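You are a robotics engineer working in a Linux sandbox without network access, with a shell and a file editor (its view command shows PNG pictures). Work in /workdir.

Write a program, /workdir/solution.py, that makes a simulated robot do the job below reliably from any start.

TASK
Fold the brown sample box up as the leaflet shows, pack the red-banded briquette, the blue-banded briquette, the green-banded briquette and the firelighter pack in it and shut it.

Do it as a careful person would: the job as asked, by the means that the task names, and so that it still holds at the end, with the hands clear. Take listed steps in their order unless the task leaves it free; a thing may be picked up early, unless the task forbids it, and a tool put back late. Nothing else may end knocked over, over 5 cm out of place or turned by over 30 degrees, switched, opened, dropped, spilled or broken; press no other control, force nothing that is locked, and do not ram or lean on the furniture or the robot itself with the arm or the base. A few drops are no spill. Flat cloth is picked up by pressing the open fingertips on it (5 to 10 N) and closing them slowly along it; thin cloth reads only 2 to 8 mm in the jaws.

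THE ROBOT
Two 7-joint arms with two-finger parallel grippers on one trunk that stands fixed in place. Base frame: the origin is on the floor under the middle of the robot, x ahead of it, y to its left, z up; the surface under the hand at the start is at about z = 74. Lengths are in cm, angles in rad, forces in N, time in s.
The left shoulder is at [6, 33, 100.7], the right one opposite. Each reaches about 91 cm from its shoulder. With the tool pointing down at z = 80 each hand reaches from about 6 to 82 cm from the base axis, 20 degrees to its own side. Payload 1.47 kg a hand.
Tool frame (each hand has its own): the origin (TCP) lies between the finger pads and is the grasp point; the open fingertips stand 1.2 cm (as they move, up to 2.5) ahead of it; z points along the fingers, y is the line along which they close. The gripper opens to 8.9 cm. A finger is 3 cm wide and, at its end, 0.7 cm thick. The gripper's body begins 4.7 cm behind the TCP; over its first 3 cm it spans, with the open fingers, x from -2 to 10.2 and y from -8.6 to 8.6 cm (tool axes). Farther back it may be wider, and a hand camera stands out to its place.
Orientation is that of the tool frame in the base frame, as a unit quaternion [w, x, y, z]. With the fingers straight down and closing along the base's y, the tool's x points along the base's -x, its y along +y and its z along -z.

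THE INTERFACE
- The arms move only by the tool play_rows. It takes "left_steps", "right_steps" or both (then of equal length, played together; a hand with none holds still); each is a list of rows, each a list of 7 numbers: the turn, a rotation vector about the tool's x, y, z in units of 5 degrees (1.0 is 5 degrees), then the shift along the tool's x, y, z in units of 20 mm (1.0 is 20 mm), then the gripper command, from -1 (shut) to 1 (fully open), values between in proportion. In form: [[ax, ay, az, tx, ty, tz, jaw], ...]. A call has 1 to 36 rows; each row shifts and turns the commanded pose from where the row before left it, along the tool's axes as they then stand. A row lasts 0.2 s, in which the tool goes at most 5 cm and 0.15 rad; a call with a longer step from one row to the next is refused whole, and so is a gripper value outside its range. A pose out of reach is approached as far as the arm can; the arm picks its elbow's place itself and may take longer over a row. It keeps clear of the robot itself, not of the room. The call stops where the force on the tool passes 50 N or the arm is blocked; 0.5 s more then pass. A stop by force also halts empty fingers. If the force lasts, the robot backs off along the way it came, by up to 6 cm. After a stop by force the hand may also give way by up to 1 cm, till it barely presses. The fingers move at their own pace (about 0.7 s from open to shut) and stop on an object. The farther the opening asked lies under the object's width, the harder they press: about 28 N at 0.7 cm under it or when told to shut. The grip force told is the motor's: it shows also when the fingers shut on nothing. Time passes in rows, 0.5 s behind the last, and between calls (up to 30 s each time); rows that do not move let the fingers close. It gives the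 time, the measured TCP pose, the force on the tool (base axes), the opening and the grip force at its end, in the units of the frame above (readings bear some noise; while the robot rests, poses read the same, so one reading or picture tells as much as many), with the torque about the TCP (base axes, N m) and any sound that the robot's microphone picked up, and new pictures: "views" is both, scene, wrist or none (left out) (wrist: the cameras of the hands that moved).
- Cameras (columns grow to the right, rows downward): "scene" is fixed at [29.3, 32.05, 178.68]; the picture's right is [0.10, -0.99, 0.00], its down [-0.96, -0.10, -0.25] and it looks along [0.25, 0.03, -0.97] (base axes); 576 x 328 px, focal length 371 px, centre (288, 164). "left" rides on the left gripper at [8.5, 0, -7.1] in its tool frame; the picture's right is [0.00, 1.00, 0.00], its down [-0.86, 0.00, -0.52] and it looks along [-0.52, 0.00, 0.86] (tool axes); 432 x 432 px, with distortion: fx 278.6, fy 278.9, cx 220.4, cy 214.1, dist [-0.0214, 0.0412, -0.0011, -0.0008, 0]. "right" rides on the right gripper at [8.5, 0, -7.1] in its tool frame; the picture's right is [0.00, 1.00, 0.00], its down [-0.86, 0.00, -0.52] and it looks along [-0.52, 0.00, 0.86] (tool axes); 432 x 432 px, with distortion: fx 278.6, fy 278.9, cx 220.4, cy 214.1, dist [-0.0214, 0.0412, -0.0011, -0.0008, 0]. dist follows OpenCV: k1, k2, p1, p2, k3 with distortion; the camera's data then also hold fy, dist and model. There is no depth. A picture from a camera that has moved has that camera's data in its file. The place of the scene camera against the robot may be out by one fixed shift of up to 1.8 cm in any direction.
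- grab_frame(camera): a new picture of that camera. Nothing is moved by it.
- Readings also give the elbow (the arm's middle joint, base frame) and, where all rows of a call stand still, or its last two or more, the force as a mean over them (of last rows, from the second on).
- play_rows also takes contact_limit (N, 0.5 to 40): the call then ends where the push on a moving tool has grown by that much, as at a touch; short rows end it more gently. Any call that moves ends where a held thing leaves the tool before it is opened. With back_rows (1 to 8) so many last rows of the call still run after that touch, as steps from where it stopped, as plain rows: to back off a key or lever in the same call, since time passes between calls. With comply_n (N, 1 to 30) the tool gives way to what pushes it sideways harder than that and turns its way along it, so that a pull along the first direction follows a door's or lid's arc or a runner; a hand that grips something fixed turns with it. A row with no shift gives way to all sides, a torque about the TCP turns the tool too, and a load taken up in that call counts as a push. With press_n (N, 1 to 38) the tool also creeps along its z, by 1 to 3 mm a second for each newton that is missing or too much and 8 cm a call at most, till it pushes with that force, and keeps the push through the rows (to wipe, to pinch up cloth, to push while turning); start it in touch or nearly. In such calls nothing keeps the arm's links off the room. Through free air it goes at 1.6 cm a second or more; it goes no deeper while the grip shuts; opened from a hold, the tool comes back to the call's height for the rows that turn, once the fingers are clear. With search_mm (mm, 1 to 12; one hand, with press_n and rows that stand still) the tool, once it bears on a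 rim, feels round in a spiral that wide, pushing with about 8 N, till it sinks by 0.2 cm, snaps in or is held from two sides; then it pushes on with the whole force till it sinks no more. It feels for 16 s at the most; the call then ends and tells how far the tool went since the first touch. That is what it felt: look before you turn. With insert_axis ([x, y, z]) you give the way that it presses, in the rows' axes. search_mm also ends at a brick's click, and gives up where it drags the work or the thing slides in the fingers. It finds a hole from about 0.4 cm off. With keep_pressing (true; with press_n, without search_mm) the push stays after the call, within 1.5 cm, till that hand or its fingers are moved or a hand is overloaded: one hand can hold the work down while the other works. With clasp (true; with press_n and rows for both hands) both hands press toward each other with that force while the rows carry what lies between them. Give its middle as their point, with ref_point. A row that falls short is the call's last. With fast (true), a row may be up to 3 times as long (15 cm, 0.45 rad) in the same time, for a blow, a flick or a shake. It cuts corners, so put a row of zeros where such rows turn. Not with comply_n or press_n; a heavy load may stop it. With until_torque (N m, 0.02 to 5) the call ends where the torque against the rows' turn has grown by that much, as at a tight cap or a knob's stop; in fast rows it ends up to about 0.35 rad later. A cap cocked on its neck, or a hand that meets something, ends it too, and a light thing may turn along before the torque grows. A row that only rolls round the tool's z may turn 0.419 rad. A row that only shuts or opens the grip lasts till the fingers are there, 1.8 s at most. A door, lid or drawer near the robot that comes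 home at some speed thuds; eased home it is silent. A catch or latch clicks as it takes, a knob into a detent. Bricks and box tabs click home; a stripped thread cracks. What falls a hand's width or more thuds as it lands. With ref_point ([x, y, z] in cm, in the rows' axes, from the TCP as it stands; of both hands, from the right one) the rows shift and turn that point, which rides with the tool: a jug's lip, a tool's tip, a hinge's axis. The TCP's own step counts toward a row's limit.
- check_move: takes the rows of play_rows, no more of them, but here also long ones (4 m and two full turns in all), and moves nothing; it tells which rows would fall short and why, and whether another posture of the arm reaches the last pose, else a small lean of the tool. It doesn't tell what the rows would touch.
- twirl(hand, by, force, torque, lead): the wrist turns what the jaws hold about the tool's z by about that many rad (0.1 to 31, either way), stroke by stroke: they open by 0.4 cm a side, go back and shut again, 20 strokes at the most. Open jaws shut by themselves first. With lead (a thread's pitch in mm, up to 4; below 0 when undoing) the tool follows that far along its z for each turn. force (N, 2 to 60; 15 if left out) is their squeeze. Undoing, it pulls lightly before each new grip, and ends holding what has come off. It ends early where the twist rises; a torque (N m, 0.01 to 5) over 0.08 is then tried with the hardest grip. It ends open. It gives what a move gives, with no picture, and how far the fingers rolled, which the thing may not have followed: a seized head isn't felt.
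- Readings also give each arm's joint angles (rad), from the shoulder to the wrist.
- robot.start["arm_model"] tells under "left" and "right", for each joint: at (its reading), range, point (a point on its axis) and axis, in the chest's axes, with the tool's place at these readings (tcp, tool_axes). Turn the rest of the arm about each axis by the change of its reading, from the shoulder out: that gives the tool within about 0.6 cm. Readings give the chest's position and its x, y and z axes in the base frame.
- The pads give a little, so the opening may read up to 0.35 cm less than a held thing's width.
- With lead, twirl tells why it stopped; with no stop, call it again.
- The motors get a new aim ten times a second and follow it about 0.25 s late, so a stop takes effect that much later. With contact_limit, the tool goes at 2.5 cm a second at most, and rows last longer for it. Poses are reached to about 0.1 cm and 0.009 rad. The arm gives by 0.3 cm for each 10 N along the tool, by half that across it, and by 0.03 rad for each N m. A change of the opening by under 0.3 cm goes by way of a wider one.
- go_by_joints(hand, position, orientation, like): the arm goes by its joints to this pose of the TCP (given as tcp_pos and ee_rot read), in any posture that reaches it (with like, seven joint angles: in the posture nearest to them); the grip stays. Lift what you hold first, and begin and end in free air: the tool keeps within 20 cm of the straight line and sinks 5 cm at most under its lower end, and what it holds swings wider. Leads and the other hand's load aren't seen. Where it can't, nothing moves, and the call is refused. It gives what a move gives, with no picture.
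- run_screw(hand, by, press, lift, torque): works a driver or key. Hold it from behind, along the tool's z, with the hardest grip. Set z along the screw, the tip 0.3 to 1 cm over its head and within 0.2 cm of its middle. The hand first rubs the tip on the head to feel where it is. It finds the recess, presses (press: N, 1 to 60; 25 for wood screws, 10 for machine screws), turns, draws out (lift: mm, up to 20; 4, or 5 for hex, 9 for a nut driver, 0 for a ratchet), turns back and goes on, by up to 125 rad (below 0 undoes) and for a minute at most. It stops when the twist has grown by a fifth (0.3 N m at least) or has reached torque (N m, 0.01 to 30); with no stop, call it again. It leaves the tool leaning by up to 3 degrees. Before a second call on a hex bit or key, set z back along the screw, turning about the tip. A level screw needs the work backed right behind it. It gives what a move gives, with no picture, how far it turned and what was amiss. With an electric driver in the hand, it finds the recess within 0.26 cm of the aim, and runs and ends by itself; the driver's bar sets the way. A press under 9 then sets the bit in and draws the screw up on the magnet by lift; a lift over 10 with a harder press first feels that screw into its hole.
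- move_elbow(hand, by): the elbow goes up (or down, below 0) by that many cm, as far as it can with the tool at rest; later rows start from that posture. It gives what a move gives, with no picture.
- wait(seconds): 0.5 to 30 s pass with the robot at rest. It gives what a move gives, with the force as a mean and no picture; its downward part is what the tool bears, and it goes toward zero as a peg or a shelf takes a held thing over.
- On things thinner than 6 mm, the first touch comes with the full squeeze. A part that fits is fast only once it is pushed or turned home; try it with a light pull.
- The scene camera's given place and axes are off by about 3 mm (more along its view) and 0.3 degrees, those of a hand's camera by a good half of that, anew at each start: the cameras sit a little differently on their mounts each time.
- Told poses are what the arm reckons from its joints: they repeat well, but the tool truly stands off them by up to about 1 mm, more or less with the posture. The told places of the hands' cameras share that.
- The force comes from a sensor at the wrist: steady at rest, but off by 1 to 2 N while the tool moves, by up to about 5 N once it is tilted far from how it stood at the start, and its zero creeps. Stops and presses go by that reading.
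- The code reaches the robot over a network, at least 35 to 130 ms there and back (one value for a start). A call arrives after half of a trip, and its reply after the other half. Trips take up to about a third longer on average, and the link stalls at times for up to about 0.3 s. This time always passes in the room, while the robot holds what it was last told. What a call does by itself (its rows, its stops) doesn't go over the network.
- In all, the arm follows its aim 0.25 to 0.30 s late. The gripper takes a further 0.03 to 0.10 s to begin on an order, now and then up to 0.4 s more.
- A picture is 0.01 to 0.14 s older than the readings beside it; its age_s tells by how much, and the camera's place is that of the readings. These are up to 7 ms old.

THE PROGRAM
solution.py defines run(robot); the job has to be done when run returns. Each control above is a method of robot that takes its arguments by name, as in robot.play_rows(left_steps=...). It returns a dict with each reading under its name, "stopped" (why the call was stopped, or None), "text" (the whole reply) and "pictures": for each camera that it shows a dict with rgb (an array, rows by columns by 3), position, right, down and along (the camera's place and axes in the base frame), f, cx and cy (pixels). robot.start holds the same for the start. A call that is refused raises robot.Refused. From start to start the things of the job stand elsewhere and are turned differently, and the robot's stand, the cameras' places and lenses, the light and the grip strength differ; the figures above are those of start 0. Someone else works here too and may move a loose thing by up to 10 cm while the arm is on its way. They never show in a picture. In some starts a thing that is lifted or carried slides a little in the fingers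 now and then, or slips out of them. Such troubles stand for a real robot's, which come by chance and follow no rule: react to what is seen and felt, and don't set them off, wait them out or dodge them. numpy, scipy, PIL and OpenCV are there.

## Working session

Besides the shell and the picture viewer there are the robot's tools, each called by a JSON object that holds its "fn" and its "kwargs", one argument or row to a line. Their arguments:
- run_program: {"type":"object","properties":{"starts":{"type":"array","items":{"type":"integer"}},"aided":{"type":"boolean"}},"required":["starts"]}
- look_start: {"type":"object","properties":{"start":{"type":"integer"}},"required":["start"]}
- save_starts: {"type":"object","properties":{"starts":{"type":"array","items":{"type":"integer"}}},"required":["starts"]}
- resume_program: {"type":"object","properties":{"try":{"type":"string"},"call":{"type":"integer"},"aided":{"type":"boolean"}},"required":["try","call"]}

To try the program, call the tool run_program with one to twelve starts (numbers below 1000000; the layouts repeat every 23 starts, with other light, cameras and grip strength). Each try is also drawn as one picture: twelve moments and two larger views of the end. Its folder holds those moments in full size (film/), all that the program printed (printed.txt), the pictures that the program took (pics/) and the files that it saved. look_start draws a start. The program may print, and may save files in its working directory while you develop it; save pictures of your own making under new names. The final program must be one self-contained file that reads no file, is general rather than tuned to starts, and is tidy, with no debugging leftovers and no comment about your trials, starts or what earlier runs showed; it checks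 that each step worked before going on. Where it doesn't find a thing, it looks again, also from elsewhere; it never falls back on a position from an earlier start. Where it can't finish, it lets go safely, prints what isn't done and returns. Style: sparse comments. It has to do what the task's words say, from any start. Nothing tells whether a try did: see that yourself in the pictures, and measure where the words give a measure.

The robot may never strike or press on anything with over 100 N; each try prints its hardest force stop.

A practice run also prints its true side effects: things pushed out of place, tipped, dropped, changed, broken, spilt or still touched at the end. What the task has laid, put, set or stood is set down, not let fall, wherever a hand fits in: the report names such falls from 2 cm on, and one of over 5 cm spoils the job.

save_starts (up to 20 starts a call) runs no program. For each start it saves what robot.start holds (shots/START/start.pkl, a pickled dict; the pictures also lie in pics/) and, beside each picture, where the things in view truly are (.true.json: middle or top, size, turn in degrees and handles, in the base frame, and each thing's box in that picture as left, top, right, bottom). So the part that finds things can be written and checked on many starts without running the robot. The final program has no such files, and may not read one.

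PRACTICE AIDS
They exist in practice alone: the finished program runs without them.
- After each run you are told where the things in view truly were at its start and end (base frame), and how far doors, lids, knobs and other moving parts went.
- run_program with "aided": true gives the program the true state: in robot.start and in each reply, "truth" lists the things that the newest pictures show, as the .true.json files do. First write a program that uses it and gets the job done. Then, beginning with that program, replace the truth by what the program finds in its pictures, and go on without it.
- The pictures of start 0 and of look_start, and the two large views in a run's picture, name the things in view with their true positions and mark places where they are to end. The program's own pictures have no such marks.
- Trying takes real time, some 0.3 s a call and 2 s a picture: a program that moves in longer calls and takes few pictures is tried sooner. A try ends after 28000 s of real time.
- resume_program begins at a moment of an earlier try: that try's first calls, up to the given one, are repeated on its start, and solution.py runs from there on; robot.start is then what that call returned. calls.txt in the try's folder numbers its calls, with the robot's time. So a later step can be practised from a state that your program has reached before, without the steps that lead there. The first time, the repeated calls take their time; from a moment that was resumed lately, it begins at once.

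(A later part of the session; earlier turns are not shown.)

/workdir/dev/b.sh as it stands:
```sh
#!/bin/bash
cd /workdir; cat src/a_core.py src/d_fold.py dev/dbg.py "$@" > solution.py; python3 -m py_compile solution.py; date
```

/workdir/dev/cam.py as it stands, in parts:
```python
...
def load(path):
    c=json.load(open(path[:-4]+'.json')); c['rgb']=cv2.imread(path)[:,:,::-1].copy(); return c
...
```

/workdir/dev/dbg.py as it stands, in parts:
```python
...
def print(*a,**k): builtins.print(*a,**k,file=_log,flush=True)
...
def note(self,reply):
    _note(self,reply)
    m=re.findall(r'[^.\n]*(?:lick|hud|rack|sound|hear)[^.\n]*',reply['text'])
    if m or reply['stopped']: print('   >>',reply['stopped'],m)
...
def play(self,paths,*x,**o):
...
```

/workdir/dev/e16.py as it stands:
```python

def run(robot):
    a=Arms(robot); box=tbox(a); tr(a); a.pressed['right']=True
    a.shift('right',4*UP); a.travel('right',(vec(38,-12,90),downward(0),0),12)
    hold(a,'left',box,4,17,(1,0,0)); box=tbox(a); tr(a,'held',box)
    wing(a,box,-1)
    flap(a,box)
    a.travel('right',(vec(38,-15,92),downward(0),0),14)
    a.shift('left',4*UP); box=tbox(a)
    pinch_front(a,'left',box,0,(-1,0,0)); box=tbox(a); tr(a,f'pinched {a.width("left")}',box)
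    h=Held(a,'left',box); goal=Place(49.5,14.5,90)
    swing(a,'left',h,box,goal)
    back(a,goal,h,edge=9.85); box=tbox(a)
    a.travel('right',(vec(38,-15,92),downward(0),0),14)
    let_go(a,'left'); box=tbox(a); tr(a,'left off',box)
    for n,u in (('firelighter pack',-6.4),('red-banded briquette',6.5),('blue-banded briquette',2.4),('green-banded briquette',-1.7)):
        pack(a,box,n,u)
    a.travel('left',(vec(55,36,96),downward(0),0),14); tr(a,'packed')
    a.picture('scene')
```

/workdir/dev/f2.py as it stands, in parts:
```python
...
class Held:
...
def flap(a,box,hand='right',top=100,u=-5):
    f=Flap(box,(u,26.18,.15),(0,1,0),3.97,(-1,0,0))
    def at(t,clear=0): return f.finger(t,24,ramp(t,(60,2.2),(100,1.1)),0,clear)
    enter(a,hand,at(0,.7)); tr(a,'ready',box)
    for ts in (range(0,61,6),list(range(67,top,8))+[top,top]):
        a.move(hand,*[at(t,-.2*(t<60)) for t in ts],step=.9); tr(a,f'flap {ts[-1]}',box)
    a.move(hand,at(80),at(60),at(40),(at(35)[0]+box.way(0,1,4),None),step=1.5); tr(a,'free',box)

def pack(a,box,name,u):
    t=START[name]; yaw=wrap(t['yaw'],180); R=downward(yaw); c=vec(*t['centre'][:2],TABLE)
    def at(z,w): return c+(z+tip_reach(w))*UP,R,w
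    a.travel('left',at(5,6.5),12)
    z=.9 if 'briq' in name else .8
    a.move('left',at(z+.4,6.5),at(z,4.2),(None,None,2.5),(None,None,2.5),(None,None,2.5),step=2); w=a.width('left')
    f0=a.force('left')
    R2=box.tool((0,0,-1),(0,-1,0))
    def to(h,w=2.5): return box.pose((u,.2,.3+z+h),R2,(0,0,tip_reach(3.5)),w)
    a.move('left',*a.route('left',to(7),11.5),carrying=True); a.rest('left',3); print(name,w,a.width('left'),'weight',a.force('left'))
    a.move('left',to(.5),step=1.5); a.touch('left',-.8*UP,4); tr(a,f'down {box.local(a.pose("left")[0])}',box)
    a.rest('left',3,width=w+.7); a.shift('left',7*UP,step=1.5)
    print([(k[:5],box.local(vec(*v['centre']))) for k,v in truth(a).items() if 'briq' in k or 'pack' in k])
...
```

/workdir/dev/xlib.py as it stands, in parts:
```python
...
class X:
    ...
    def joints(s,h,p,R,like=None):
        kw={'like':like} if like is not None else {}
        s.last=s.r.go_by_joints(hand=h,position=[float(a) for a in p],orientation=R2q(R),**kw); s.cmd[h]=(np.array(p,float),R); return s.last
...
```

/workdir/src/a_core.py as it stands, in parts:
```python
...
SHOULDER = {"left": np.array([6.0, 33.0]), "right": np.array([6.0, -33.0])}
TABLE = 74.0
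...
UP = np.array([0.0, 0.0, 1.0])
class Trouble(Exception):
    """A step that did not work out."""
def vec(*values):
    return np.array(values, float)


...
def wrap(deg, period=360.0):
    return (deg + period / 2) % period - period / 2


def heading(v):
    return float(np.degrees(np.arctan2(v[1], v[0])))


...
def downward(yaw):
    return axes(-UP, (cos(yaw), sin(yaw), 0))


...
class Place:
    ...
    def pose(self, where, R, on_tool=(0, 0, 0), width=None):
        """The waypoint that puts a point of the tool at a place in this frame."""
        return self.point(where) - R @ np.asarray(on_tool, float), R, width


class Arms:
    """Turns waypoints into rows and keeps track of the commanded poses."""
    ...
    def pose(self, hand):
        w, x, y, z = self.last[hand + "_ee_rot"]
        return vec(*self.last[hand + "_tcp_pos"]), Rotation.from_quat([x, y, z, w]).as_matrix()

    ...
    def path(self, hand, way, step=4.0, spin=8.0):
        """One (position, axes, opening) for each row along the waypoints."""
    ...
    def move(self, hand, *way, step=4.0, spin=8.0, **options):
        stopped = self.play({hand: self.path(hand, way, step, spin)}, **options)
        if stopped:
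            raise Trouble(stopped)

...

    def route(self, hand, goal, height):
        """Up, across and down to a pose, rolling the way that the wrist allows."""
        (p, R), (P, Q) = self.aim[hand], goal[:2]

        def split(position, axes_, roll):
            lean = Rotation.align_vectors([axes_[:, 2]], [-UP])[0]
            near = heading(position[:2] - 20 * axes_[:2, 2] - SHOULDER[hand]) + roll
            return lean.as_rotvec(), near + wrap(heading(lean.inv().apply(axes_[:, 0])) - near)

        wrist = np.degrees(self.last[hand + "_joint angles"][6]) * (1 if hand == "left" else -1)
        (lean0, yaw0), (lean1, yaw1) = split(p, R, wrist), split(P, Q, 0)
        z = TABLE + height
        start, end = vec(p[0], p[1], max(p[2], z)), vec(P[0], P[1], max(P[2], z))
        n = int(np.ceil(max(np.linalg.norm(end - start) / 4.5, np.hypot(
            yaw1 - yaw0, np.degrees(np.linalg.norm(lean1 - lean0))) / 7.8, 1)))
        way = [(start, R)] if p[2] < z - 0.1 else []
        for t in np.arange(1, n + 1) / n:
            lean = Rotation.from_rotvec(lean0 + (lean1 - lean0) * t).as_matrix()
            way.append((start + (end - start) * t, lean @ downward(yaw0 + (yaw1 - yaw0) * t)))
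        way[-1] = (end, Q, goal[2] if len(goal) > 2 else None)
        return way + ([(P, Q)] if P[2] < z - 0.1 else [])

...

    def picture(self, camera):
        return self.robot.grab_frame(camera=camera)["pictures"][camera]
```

View /workdir/tmp/m.png

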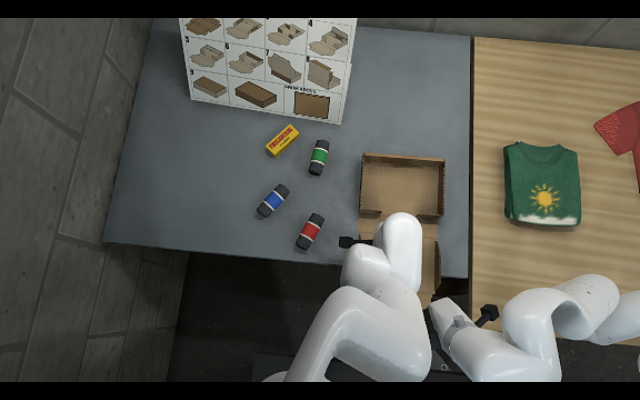

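```bash
cd /workdir; python3 - <<'E'
import pickle,numpy as np
np.set_printoptions(precision=2,suppress=True,linewidth=200)
s=pickle.load(open('shots/0/start.pkl','rb'))
m=s['arm_model']
for h in m:
    print(h,{k:(v if k!='joints' else '') for k,v in m[h].items()})
    for j in m[h]['joints']: print('  ',j)
for k in range(23):
    s=pickle.load(open(f'shots/{k}/start.pkl','rb'))
    if k%3==0: print(k,np.degrees(s['left_joint angles']).round(),np.array(s['left_elbow']).round(),np.degrees(s['right_joint angles']).round(),np.array(s['right_elbow']).round())
print([k for k in s])
E
```

```text
left {'at': [-1.08158, -0.41399, 0.43424, 2.07432, 0.17139, 1.44862, 2.44084], 'range': [[-3.05433, 3.05433], [-2.02458, 2.05949], [-3.05433, 3.05433], [-0.05236, 3.15905], [-3.05433, 3.05433], [-1.65806, 3.10669], [-3.05433, 3.05433]], 'point': [[6.0, 33.0, 0.0], [6.0, 33.0, 0.0], [0.46, 22.6, 26.83], [4.46, 25.41, 28.74], [32.0, 46.93, 32.13], [32.0, 46.93, 32.13], [37.8, 51.83, 22.43]], 'axis': [[0.0, 0.0, -1.0], [-0.8827, 0.4699, 0.0], [0.189, 0.3551, -0.9155], [-0.6198, 0.7663, 0.1692], [-0.7583, -0.6403, 0.1222], [-0.6451, 0.7641, 0.0], [0.0002, 0.0002, 1.0]], 'slides': [False, False, False, False, False, False, False], 'tcp': [37.8, 51.83, 7.45], 'tool_axes': [[-1.0, -0.0004, 0.0002], [-0.0004, 1.0, -0.0002], [-0.0002, -0.0002, -1.0]]}Traceback (most recent call last):
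  File "<stdin>", line 7, in <module>
KeyError: 'joints'
```

```bash
cd /workdir; cat > dev/kin.py <<'E'
import pickle,numpy as np
from scipy.spatial.transform import Rotation as Ro
from scipy.optimize import least_squares
np.set_printoptions(precision=1,suppress=True,linewidth=200)
S=pickle.load(open('/workdir/shots/0/start.pkl','rb')); M=S['arm_model']; CH=np.array([0,0,100.69])
def fk(h,q):
    m=M[h]; R=np.eye(3); t=np.zeros(3); pts=[]
    for a,p,q0,qi in zip(m['axis'],m['point'],m['at'],q):
        pts.append(R@np.array(p)+t+CH)
        r=Ro.from_rotvec(np.array(a)*(qi-q0)).as_matrix(); t=t+R@(np.array(p)-r@np.array(p)); R=R@r
    return R@np.array(m['tcp'])+t+CH,R@np.array(m['tool_axes']).T,np.array(pts)
def ik(h,p,R,q0,q3=None):
    lo,hi=np.array(M[h]['range']).T
    def f(q):
        P,Q,_=fk(h,q); r=[*(P-p),*(20*Ro.from_matrix(Q@R.T).as_rotvec())]
        return np.r_[r,.01*(q-q0)] if q3 is None else np.r_[r,20*(q[2]-q3)]
    s=least_squares(f,np.clip(q0,lo+.01,hi-.01),bounds=(lo,hi)); return s.x,np.linalg.norm(s.fun[:6])
if __name__=='__main__':
    print(M['right'])
    for k in range(0,23,2):
        s=pickle.load(open(f'/workdir/shots/{k}/start.pkl','rb'))
        print(k,np.degrees(s['left_joint angles']).round(),np.array(s['left_elbow']).round(),np.degrees(s['right_joint angles']).round(),np.array(s['right_elbow']).round(),fk('left',s['left_joint angles'])[0]-s['left_tcp_pos'])
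    for h in M:
        for q in ([0,0,0,1.57,0,1.57,0],[0,0,.5,1.57,0,1.57,0],[0,.5,.5,1.57,0,1.57,0],[.5,0,0,1.57,0,1.57,.5]):
            p,R,pts=fk(h,q); print(h,q,p,R[:,0],R[:,2],pts[3],pts[4])
E
python3 dev/kin.py
```

```text
{'at': [0.68836, 0.26948, 0.08203, 1.67063, -0.02286, 1.20288, -2.36719], 'range': [[-3.05433, 3.05433], [-2.02458, 2.05949], [-3.05433, 3.05433], [-0.05236, 3.15905], [-3.05433, 3.05433], [-1.65806, 3.10669], [-3.05433, 3.05433]], 'point': [[6.0, -33.0, 0.0], [6.0, -33.0, 0.0], [12.02, -28.04, 28.24], [15.65, -24.51, 26.85], [40.57, -0.3, 21.75], [40.57, -0.3, 21.75], [45.99, 5.02, 12.04]], 'axis': [[0.0, 0.0, 1.0], [-0.6353, 0.7723, 0.0], [0.2056, 0.1691, 0.9639], [-0.6942, 0.7194, 0.0218], [0.6659, 0.6535, -0.36], [-0.7003, 0.7138, 0.0005], [-0.0006, 0.0, -1.0]], 'slides': [False, False, False, False, False, False, False], 'tcp': [45.98, 5.02, -2.94], 'tool_axes': [[-1.0, -0.0015, 0.0006], [-0.0015, 1.0, 0.0], [-0.0006, 0.0, -1.0]]}
0 [-62. -24.  25. 119.  10.  83. 140.] [  4.  25. 129.] [  39.   15.    5.   96.   -1.   69. -136.] [ 16. -24. 127.] [-0. -0. -0.]
2 [-63. -44.  29. 137.  20.  83. 136.] [  1.  17. 125.] [  28.   17.   14.   88.   -4.   76. -138.] [ 17. -26. 127.] [-0.  0. -0.]
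4 [-43. -26.  14. 122.   6.  83. 149.] [  1.  26. 129.] [  30.    9.   11.   89.   -2.   82. -139.] [ 14. -27. 129.] [ 0.  -0.1  0. ]
6 [-69. -24.  34. 121.  13.  80. 141.] [  6.  24. 129.] [  41.   20.    7.   79.   -3.   82. -132.] [ 17. -23. 127.] [ 0. -0. -0.]
8 [-71. -19.  37. 114.  12.  81. 143.] [  7.  27. 130.] [  30.    9.   11.   97.   -2.   74. -139.] [ 14. -27. 129.] [ 0.  0. -0.]
10 [-64. -33.  36. 122.  19.  87. 146.] [  3.  20. 127.] [  39.   14.    5.   90.   -1.   76. -136.] [ 15. -25. 128.] [-0. -0. -0.]
12 [-64. -36.  32. 125.  18.  88. 142.] [  2.  19. 127.] [  41.   19.    6.   81.   -2.   81. -133.] [ 16. -23. 127.] [-0. -0. -0.]
14 [-63. -38.  34. 125.  20.  88. 144.] [  2.  19. 127.] [  42.   18.    4.   93.   -1.   69. -134.] [ 16. -23. 127.] [0. 0. 0.]
16 [-54. -19.  17. 116.   5.  82. 141.] [  4.  28. 130.] [  40.   15.    5.   90.   -1.   75. -135.] [ 15. -24. 128.] [0.1 0.  0. ]
18 [-32. -23.  15. 130.   6.  72. 160.] [  1.  28. 130.] [  14.   12.   23.  100.   -5.   69. -142.] [ 16. -28. 128.] [ 0.  -0.1 -0. ]
20 [-75. -27.  40. 117.  17.  85. 141.] [  7.  23. 129.] [  43.   18.    4.   84.   -1.   78. -133.] [ 16. -23. 127.] [-0.   0.1  0. ]
22 [-51. -50.  17. 143.  13.  86. 139.] [ -5.  17. 123.] [  38.   14.    6.   93.   -2.   73. -136.] [ 15. -25. 128.] [-0.   0.  -0.1]
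left [0, 0, 0, 1.57, 0, 1.57, 0] [ 53.1  33.  113.1] [ 1. -0.  0.] [ 0.  0. -1.] [ 11.3  33.  130. ] [ 45.5  33.  137.8]
left [0, 0, 0.5, 1.57, 0, 1.57, 0] [ 47.4  10.4 113.1] [ 0.9 -0.5  0. ] [ 0. -0. -1.] [ 10.6  30.5 130. ] [ 40.7  14.1 137.8]
left [0, 0.5, 0.5, 1.57, 0, 1.57, 0] [48.2 10.4 91.7] [ 0.8 -0.5 -0.4] [-0.5 -0.  -0.9] [ 24.1  30.5 124.2] [ 54.2  14.1 116.6]
left [0.5, 0, 0, 1.57, 0, 1.57, 0.5] [ 47.4  10.4 113.1] [ 1. -0.  0.] [ 0. -0. -1.] [ 10.6  30.5 130. ] [ 40.7  14.1 137.8]
right [0, 0, 0, 1.57, 0, 1.57, 0] [ 53.1 -33.  113.1] [1. 0. 0.] [ 0. -0. -1.] [ 11.3 -33.  130. ] [ 45.5 -33.  137.8]
right [0, 0, 0.5, 1.57, 0, 1.57, 0] [ 47.4 -10.4 113.1] [0.9 0.5 0. ] [ 0.  0. -1.] [ 10.6 -30.5 130. ] [ 40.7 -14.1 137.8]
right [0, 0.5, 0.5, 1.57, 0, 1.57, 0] [ 48.3 -10.4  91.7] [ 0.8  0.5 -0.4] [-0.5  0.  -0.9] [ 24.1 -30.5 124.2] [ 54.2 -14.1 116.6]
right [0.5, 0, 0, 1.57, 0, 1.57, 0.5] [ 47.4 -10.4 113.1] [1. 0. 0.] [ 0.  0. -1.] [ 10.6 -30.5 130. ] [ 40.7 -14.1 137.8]
```

```bash
cd /workdir; sed -i "s/(0,1,0),3.97,(-1,0,0))/(0,1,0),3.97,(1,0,0))/" dev/f2.py; dev/b.sh dev/f1.py dev/f2.py dev/e16.py
cat > dev/log.sh <<'E'
#!/bin/bash
cd /workdir; d=$(ls -d runs/* | sort -t/ -k2 -n | tail -1); echo $d; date; grep -v 'as much as was asked.*\[\]' $d/log.txt | sed -E 's/ (RS|LS|LFE|RFE|FW|WT|IW|LBE|RBE)=(8[5-9]|9[0-5])\b//g' | cut -c1-${W:-220}; tail -1 $d/printed.txt 2>/dev/null | cut -c1-300; tail -1 $d/calls.txt
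E
```

```text
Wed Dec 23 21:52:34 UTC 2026
```

{"fn": "resume_program", "kwargs": {
  "try": "034_start0",
  "call": 125,
  "aided": true
}}

```text
start 0: the program crashed; ended at 313 s after 14 calls; force stops 0; side effects: sample box lid is still touched; picture: runs/036_start0/film.png
truly, at the start (base frame, cm): brown sample box middle [54.4, 17.7, 74.1], turned -95.0 degrees; red-banded briquette middle [46.5, 36.4, 75.7], turned -24.0 degrees; brown sample box inside top [54.5, 17.6, 74.3], turned -95.0 degrees; blue-banded briquette middle [53.5, 46.6, 75.7], turned -35.0 degrees; green-banded briquette middle [66.3, 36.1, 75.7], turned -9.0 degrees; firelighter pack middle [70.2, 46.2, 75.3], turned -40.0 degrees; brown sample box right front ear middle [43.3, 6.0, 74.1], turned to -0.0 degrees (shut 90.0, open 0.0); brown sample box right side middle [53.2, 5.1, 74.1], turned to 0.0 degrees (shut 90.0, open 0.0); brown sample box front wall middle [44.5, 18.5, 74.1], turned to -0.0 degrees (shut 90.0, open 0.0); brown sample box wall top middle [41.7, 18.8, 74.1], turned to -0.0 degrees (shut 90.0, open 0.0); brown sample box inner wall middle [39.0, 19.0, 74.1], turned to -0.0 degrees (shut 90.0, open 0.0); brown sample box right back ear middle [63.0, 4.2, 74.1], turned to 0.0 degrees (shut 90.0, open 0.0); brown sample box back wall middle [64.2, 16.8, 74.1], turned to -0.0 degrees (shut 90.0, open 0.0); brown sample box left front ear middle [45.5, 31.1, 74.1], turned to -0.0 degrees (shut 90.0, open 0.0); brown sample box right lid wing middle [72.8, 4.4, 74.1], turned to 0.0 degrees (shut 90.0, open 0.0); brown sample box left side middle [55.5, 30.2, 74.1], turned to 0.0 degrees (shut 90.0, open 0.0)
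truly, at the end (base frame, cm): brown sample box middle [60.3, 14.4, 74.7], turned 91.0 degrees; red-banded briquette middle [46.5, 36.4, 75.7], turned -24.0 degrees; brown sample box inside top [60.1, 14.4, 74.8], turned 91.0 degrees; blue-banded briquette middle [53.5, 46.6, 75.7], turned -35.0 degrees; green-banded briquette middle [66.3, 36.1, 75.7], turned -9.0 degrees; firelighter pack middle [70.2, 46.2, 75.3], turned -40.0 degrees; brown sample box lid middle [41.1, 14.1, 74.1], turned to 0.0 degrees (shut 90.0, open 0.0); brown sample box right lid wing middle [40.6, 23.5, 76.0], turned to 97.0 degrees (shut 90.0, open 0.0); brown sample box back wall middle [50.5, 14.2, 74.1], turned to 4.3 degrees (shut 90.0, open 0.0); brown sample box right back ear middle [53.0, 21.7, 76.7], turned to 91.1 degrees (shut 90.0, open 0.0); brown sample box lid flap middle [32.2, 13.9, 74.1], turned to -0.0 degrees (shut 90.0, open 0.0); brown sample box left lid wing middle [41.0, 4.3, 76.0], turned to 88.3 degrees (shut 90.0, open 0.0); brown sample box left back ear middle [53.3, 6.8, 76.7], turned to 90.6 degrees (shut 90.0, open 0.0); brown sample box right side middle [60.0, 24.6, 77.2], turned to 89.0 degrees (shut 90.0, open 0.0); brown sample box left side middle [60.3, 4.2, 77.2], turned to 89.0 degrees (shut 90.0, open 0.0); brown sample box inner wall middle [66.8, 14.5, 77.8], turned to 93.6 degrees (shut 90.0, open 0.0)
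truly, parts that move: brown sample box right front ear turns from 90 (shut) to 0 (open) degrees: -0 at the start, -0 to -0 on the way, -0 at the end; brown sample box right side turns from 90 (shut) to 0 (open) degrees: 0 at the start, 0 to 89 on the way, 89 at the end; brown sample box front wall turns from 90 (shut) to 0 (open) degrees: -0 at the start, -0 to -0 on the way, -0 at the end; brown sample box wall top turns from 90 (shut) to 0 (open) degrees: -0 at the start, -0 to -0 on the way, -0 at the end; brown sample box inner wall turns from 90 (shut) to 0 (open) degrees: -0 at the start, -0 to 93.6 on the way, 93.6 at the end; brown sample box right back ear turns from 90 (shut) to 0 (open) degrees: 0 at the start, 0 to 91.2 on the way, 91.1 at the end; brown sample box back wall turns from 90 (shut) to 0 (open) degrees: -0 at the start, -0 to 4.3 on the way, 4.3 at the end; brown sample box left front ear turns from 90 (shut) to 0 (open) degrees: -0 at the start, -0 to -0 on the way, -0 at the end
Traceback (most recent call last):
  File "solution.py", line 477, in run
    flap(a,box)
    ~~~~^^^^^^^
  File "solution.py", line 452, in flap
    enter(a,hand,at(0,.7)); tr(a,'ready',box)
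    ~~~~~^^^^^^^^^^^^^^^^^
  File "solution.py", line 297, in enter
    a.travel(hand,(p-back*R[:,2],R,w),9)
    ~~~~~~~~^^^^^^^^^^^^^^^^^^^^^^^^^^^^
  File "solution.py", line 199, in travel
    self.move(hand, *self.route(hand, goal, height), step=4.6, spin=8.4)
    ~~~~~~~~~^^^^^^^^^^^^^^^^^^^^^^^^^^^^^^^^^^^^^^^^^^^^^^^^^^^^^^^^^^^
  File "solution.py", line 163, in move
    raise Trouble(stopped)
<run_path>.Trouble: the right hand fell 5.3 cm short
```

```bash
cd /workdir; W=400 dev/log.sh | tail -n +9
```

```text
306s wing 170 box(60.3,14.4,91 tilt4) BW=4 LW=166 RW=97 lF[ 4.3  5.3 22.6] rF[-1.2  0.4  2.6]
309s free box(60.3,14.4,91 tilt4) BW=4 LW=88 RW=97 lF[ 4.1  4.8 22.1]
TEXT clock: 312.4
left_tcp_pos: [43.35, 18.3, 76.86]
left_ee_rot: ... 14 (row 14: joint 1 at its end (1 is at the shoulder); short by 0.4 cm and 0.035 rad) | right joints allow a turn about the tool's z of: [2.443, -3.665] | chest position: [-0.05, -0.01, 100.69] | chest axes: [[1.0, 0.0, 0.0004], [0.0, 1.0, 0.0], [-0.0004, 0.0, 1.0]]
left [43.35 18.3  76.86] [-127.  -12.  150.  143.   13.   27.  102.] [14.29, 26.3, 128.5]
right [26.53  8.97 83.14] [175. -62. -89. 129. -87.  86.  37.] [32.2, -29.9, 114.5]
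goal right [26.22  9.2  77.85]
CHECK right hand would fall short: row 1 (row 1: joint 1 at its end (1 is at the shoulder); short by 5.0 cm and 0.035 rad; another posture of the arm reaches the last pose)
<run_path>.Trouble: the right hand fell 5.3 cm short
139 312.5 s check_move
```

```bash
cd /workdir
python3 - <<'E'
p='src/a_core.py'; s=open(p).read()
i=s.index('    def route('); j=s.index('    def picture(')
s=s[:i]+'''    def joints(self, hand):
        return vec(*self.last[hand + "_joint angles"])

    def posture(self, hand, p, R):
        """Joint angles for a pose, with the elbow upright over the line from shoulder to wrist."""
        model, side = self.robot.start["arm_model"][hand], -1 if hand == "left" else 1
        chest, frame = vec(*self.last["chest position"]), np.array(self.last["chest axes"])
        bearing = heading(p[:2] - 15 * R[:2, 2] - SHOULDER[hand])
        seed = np.radians([side * bearing, 0, 0, 100, 0, 90, side * wrap(bearing - self.lean(R)[1])])

        def error(q):
            P, Q = vec(*model["tcp"]), Rotation.from_matrix(np.transpose(model["tool_axes"]))
            for axis, point, angle in list(zip(model["axis"], model["point"], q - model["at"]))[::-1]:
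                spin = Rotation.from_rotvec(vec(*axis) * angle)
                P, Q = spin.apply(P - point) + point, spin * Q
            return np.r_[P - frame @ (p - chest), 20 * (Q * Rotation.from_matrix(frame @ R).inv()).as_rotvec(), q[2]]

        low, high = np.transpose(model["range"]) + [[0.1], [-0.1]]
        return optimize.least_squares(error, np.clip(seed, low + 0.01, high - 0.01), bounds=(low, high), max_nfev=40).x

    def straighten(self, hand, p, R):
        """Goes by joints to a pose in free air, unless the arm is there in a good posture."""
        like = self.posture(hand, p, R)
        if np.abs(like - self.joints(hand)).max() > 0.45 or np.linalg.norm(p - self.pose(hand)[0]) > 1.0:
            x, y, z, w = Rotation.from_matrix(R).as_quat()
            try:
                self.note(self.robot.go_by_joints(hand=hand, position=p.tolist(), orientation=[w, x, y, z],
                                                  like=like.tolist()))
            except self.robot.Refused:
                return
            self.aim[hand] = self.pose(hand)

    @staticmethod
    def lean(R):
        """A tool's tilt from straight down, and the yaw of its camera."""
        lean = Rotation.align_vectors([R[:, 2]], [-UP])[0]
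        return lean.as_rotvec(), heading(lean.inv().apply(R[:, 0]))

    def across(self, hand, P, Q):
        """Waypoints straight to a pose, rolling the way that the wrist allows."""
        p, R = self.aim[hand]
        (lean0, yaw0), (lean1, yaw1) = self.lean(R), self.lean(Q)
        near0 = heading(p[:2] - 15 * R[:2, 2] - SHOULDER[hand])
        near0 += np.degrees(self.joints(hand)[6]) * (1 if hand == "left" else -1)
        near1 = heading(P[:2] - 15 * Q[:2, 2] - SHOULDER[hand])
        yaw0, yaw1 = near0 + wrap(yaw0 - near0), near1 + wrap(yaw1 - near1)
        angle = np.hypot(yaw1 - yaw0, np.degrees(np.linalg.norm(lean1 - lean0)))
        n = int(np.ceil(max(np.linalg.norm(P - p) / 4.5, angle / 7.8, 1)))
        return [(p + (P - p) * t, Rotation.from_rotvec(lean0 + (lean1 - lean0) * t).as_matrix()
                 @ downward(yaw0 + (yaw1 - yaw0) * t)) for t in np.arange(1, n + 1) / n]

    def travel(self, hand, goal, height=14.0, **options):
        """Up, across at no less than this height, and down to a waypoint."""
        (p, R), (P, Q), width = self.aim[hand], goal[:2], goal[2] if len(goal) > 2 else None
        if p[2] < TABLE + height - 0.1:
            self.move(hand, (vec(p[0], p[1], TABLE + height), R), **options)
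        top = vec(P[0], P[1], max(P[2], TABLE + height))
        stopped = self.play({hand: self.path(hand, self.across(hand, top, Q) + [(top, Q, width)], 4.6, 8.4)}, **options)
        if stopped and "short" not in stopped:
            raise Trouble(stopped)
        self.straighten(hand, top, Q)
        if np.linalg.norm(P - self.aim[hand][0]) > 0.05 or stopped:
            self.move(hand, (top, Q, width), (P, Q), **options)

'''+s[j:]
open(p,'w').write(s)
p='dev/f2.py'; s=open(p).read()
s=s.replace("a.move('left',*a.route('left',to(7),11.5),carrying=True)","a.travel('left',to(7),11.5,carrying=True)")
open(p,'w').write(s)
E
cat >> dev/dbg.py <<'E'
_st=Arms.straighten
def st(self,hand,p,R):
    q=self.joints(hand); t=self.last['clock']; _st(self,hand,p,R)
    if self.last['clock']!=t: print('   straighten',hand,np.degrees(q).round(),'->',np.degrees(self.joints(hand)).round(),f"{self.last['clock']-t:.1f}s miss",np.linalg.norm(p-self.pose(hand)[0]).round(2))
Arms.straighten=st
E
sed -i "s/    a.shift('right',4\*UP); a.travel('right',(vec(38,-12,90),downward(0),0),12)/    a.shift('right',4*UP); a.travel('right',(vec(38,-12,100),downward(0),0),12); a.travel('left',(vec(42,30,100),downward(0),0),12)/" dev/e16.py
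dev/b.sh dev/f1.py dev/f2.py dev/e16.py
```

```text
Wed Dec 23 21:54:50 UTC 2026
```

{"fn": "resume_program", "kwargs": {
  "try": "034_start0",
  "call": 125,
  "aided": true
}}

```text
start 0: the program ran to its end; ended at 479 s after 106 calls; force stops 0; side effects: none; picture: runs/037_start0/film.png
truly, at the start (base frame, cm): brown sample box middle [54.4, 17.7, 74.1], turned -95.0 degrees; red-banded briquette middle [46.5, 36.4, 75.7], turned -24.0 degrees; brown sample box inside top [54.5, 17.6, 74.3], turned -95.0 degrees; blue-banded briquette middle [53.5, 46.6, 75.7], turned -35.0 degrees; green-banded briquette middle [66.3, 36.1, 75.7], turned -9.0 degrees; firelighter pack middle [70.2, 46.2, 75.3], turned -40.0 degrees; brown sample box right front ear middle [43.3, 6.0, 74.1], turned to -0.0 degrees (shut 90.0, open 0.0); brown sample box right side middle [53.2, 5.1, 74.1], turned to 0.0 degrees (shut 90.0, open 0.0); brown sample box front wall middle [44.5, 18.5, 74.1], turned to -0.0 degrees (shut 90.0, open 0.0); brown sample box wall top middle [41.7, 18.8, 74.1], turned to -0.0 degrees (shut 90.0, open 0.0); brown sample box inner wall middle [39.0, 19.0, 74.1], turned to -0.0 degrees (shut 90.0, open 0.0); brown sample box right back ear middle [63.0, 4.2, 74.1], turned to 0.0 degrees (shut 90.0, open 0.0); brown sample box back wall middle [64.2, 16.8, 74.1], turned to -0.0 degrees (shut 90.0, open 0.0); brown sample box left front ear middle [45.5, 31.1, 74.1], turned to -0.0 degrees (shut 90.0, open 0.0); brown sample box right lid wing middle [72.8, 4.4, 74.1], turned to 0.0 degrees (shut 90.0, open 0.0); brown sample box left side middle [55.5, 30.2, 74.1], turned to 0.0 degrees (shut 90.0, open 0.0)
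truly, at the end (base frame, cm): brown sample box middle [49.8, 14.5, 74.1], turned 90.0 degrees; red-banded briquette middle [49.6, 22.0, 76.1], turned -1.0 degrees; brown sample box inside top [49.7, 14.5, 74.3], turned 90.0 degrees; blue-banded briquette middle [49.6, 17.1, 76.0], turned -1.0 degrees; green-banded briquette middle [50.0, 13.5, 76.1], turned 0.0 degrees; firelighter pack middle [49.6, 7.4, 75.6], turned 0.0 degrees; brown sample box left lid wing middle [33.3, 4.6, 82.3], turned to 87.8 degrees (shut 90.0, open 0.0); brown sample box right side middle [49.8, 24.7, 76.6], turned to 89.0 degrees (shut 90.0, open 0.0); brown sample box right back ear middle [42.8, 21.9, 76.6], turned to 91.0 degrees (shut 90.0, open 0.0); brown sample box left back ear middle [42.8, 7.0, 76.6], turned to 90.7 degrees (shut 90.0, open 0.0); brown sample box left side middle [49.9, 4.3, 76.6], turned to 89.0 degrees (shut 90.0, open 0.0); brown sample box wall top middle [56.9, 14.6, 79.1], turned to 85.4 degrees (shut 90.0, open 0.0); brown sample box right lid wing middle [33.2, 23.9, 82.3], turned to 96.9 degrees (shut 90.0, open 0.0); brown sample box inner wall middle [56.5, 14.6, 76.7], turned to 93.7 degrees (shut 90.0, open 0.0); folded green t-shirt middle [65.7, -21.9, 77.1], turned -89.0 degrees; brown sample box lid middle [32.5, 14.4, 80.6], turned to -0.4 degrees (shut 90.0, open 0.0)
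truly, parts that move: brown sample box right front ear turns from 90 (shut) to 0 (open) degrees: -0 at the start, -0 to -0 on the way, -0 at the end; brown sample box right side turns from 90 (shut) to 0 (open) degrees: 0 at the start, 0 to 89 on the way, 89 at the end; brown sample box front wall turns from 90 (shut) to 0 (open) degrees: -0 at the start, -0 to -0 on the way, -0 at the end; brown sample box wall top turns from 90 (shut) to 0 (open) degrees: -0 at the start, -0 to 86 on the way, 85.4 at the end; brown sample box inner wall turns from 90 (shut) to 0 (open) degrees: -0 at the start, -0 to 94.7 on the way, 93.7 at the end; brown sample box right back ear turns from 90 (shut) to 0 (open) degrees: 0 at the start, 0 to 91.2 on the way, 91 at the end; brown sample box back wall turns from 90 (shut) to 0 (open) degrees: -0 at the start, -0 to 90.6 on the way, 33.2 at the end; brown sample box left front ear turns from 90 (shut) to 0 (open) degrees: -0 at the start, -0 to -0 on the way, -0 at the end
```

```bash
cd /workdir; W=260 dev/log.sh
```

```text
runs/037_start0
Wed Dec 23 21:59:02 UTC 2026
282s  box(60.1,14.3,90 tilt2) BW=2 RW=97 rF[-2.2 -6.2 22.4]
   straighten right [127. -68. -59. 124. -54. 100.  81.] -> [ 32. -18.   1. 130.   1.  68.  33.] 2.7s miss 0.08
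   straighten left [-141.   26.  151.  133.  -13.   70.   17.] -> [  5. -22.   0. 133.   0.  69.   5.] 4.4s miss 0.03
306s held box(60.1,14.2,90 tilt4) BW=4 RW=97 lF[ 3.1  7.9 21. ]
312s ready box(60.1,14.2,90 tilt4) BW=4 RW=97 lF[ 3.   8.  21.2]
314s wing 60 box(60.1,14.2,90 tilt4) BW=4 LW=60 RW=97 lF[ 3.3  7.5 20.8] rF[-3.7 -0.2 -2.6]
318s wing 131 box(60.3,14.4,91 tilt4) BW=4 LW=129 RW=97 lF[ 1.3  4.9 21.1] rF[-3.3  0.6  0.3]
319s wing 165 box(60.3,14.4,91 tilt4) BW=4 LW=162 RW=97 lF[ 1.9  4.7 20.9] rF[-2.1 -0.5  1.6]
320s wing 170 box(60.3,14.4,91 tilt4) BW=4 LW=165 RW=97 lF[ 1.7  4.9 21.1] rF[-0.8 -0.6  2.6]
323s free box(60.3,14.4,91 tilt4) BW=4 LW=88 RW=97 lF[ 2.1  5.9 23.6]
331s ready box(60.4,14.4,91 tilt4) BW=4 LW=88 RW=97 lF[ 1.5  5.  21.2]
334s flap 60 box(60.4,14.5,91 tilt4) BW=4 FLAP=52 LW=88 RW=97 lF[ 1.7  3.4 21.7] rF[-0.7  4.1 -1.7]
336s flap 100 box(60.5,14.5,92 tilt4) BW=4 FLAP=87 LW=88 RW=97 lF[ 1.5  3.1 21.5] rF[-0.4  3.1 -1.3]
338s free box(60.5,14.5,92 tilt4) BW=4 FLAP=33 LW=88 RW=97 lF[ 1.5  2.8 21.1]
   straighten left [ -7.  47.  35.  78. -28.  64. -57.] -> [ 16.  41.   1.  80.  -1.  59. -71.] 1.5s miss 0.07
361s pinched 0.94 box(60.6,14.5,92) BW=6 LW=88 RW=97 lF[ 0.2  2.9 11.2]
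   straighten right [ 113.  -44.  -83.  161.  -19.    2. -138.] -> [ 111.  -40.  -72.  160.   18.    3. -165.] 1.9s miss 0.07
374s ready box(49.5,14.6,90 tilt12) BW=7 FLAP=33 LW=92 lF[ 0.8 -0.6 -0.9] rF[-1.2  0.2 -0.2]
378s down box(49.5,14.5,89) BW=27 FLAP=34 LW=93 lF[ 1.6  4.6 13.9] rF[-1.2 -0.4 -1. ]
380s back 60 box(49.7,14.4,90) BW=55 LID=2 FLAP=34 LW=88 lF[ 1.   2.2 13.2] rF[-0.4  0.7 -0.9]
381s back 85 box(49.7,14.3,90) BW=81 LID=4 FLAP=34 LW=88 lF[ 2.2  3.2 14.8] rF[-0.9  1.8  0. ]
383s back 96 box(49.9,14.3,91) BW=91 LID=7 FLAP=34 LW=88 lF[ 0.8 -0.1 12.8] rF[-2.3  5.9  1.9]
385s free box(49.9,14.3,91) BW=34 FLAP=34 LW=88 lF[ 0.6 -0.1 12.8]
396s left off box(49.8,14.3,90) BW=33 LW=88 RW=97
firelighter pack 3.56 3.56 weight [ 0.1 -0.6 -0.5]
415s down [-6.3   0.13  3.48] box(49.8,14.3,90) BW=33 LW=88 RW=97
[('red-b', array([22.1,  3.3,  1.7])), ('blue-', array([32.3, -3.7,  1.7])), ('green', array([ 21.8, -16.5,   1.7])), ('firel', array([-6.2,  0.3,  1.6]))]
red-banded briquette 3.49 3.49 weight [ 0.3 -0.4 -0.5]
433s down [6.56 0.25 3.53] box(49.8,14.3,90) BW=33 LW=88 RW=97 lF[-0.6 -0.5  0.2]
[('red-b', array([6.8, 0.2, 2.1])), ('blue-', array([32.3, -3.7,  1.7])), ('green', array([ 21.8, -16.5,   1.7])), ('firel', array([-6.1,  0.3,  1.6]))]
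blue-banded briquette 3.49 3.49 weight [ 0.1 -0.4 -0.6]
453s down [2.34 0.18 3.62] box(49.8,14.5,90) BW=33 LW=88 RW=97
[('red-b', array([7.6, 0.2, 2. ])), ('blue-', array([2.4, 0.3, 2.1])), ('green', array([ 21.8, -16.5,   1.7])), ('firel', array([-6.1,  0.3,  1.6]))]
green-banded briquette 3.49 3.49 weight [ 0.  -0.7 -0.4]
472s down [-2.25 -0.    4.73] box(49.8,14.5,90) BW=33 LW=88 RW=97
[('red-b', array([7.7, 0.2, 2.1])), ('blue-', array([2.8, 0.2, 2. ])), ('green', array([-0.8, -0.2,  2.1])), ('firel', array([-6.9,  0.2,  1.6]))]
478s packed box(49.8,14.5,90) LW=88 RW=97
231 478.7 s grab_frame
```

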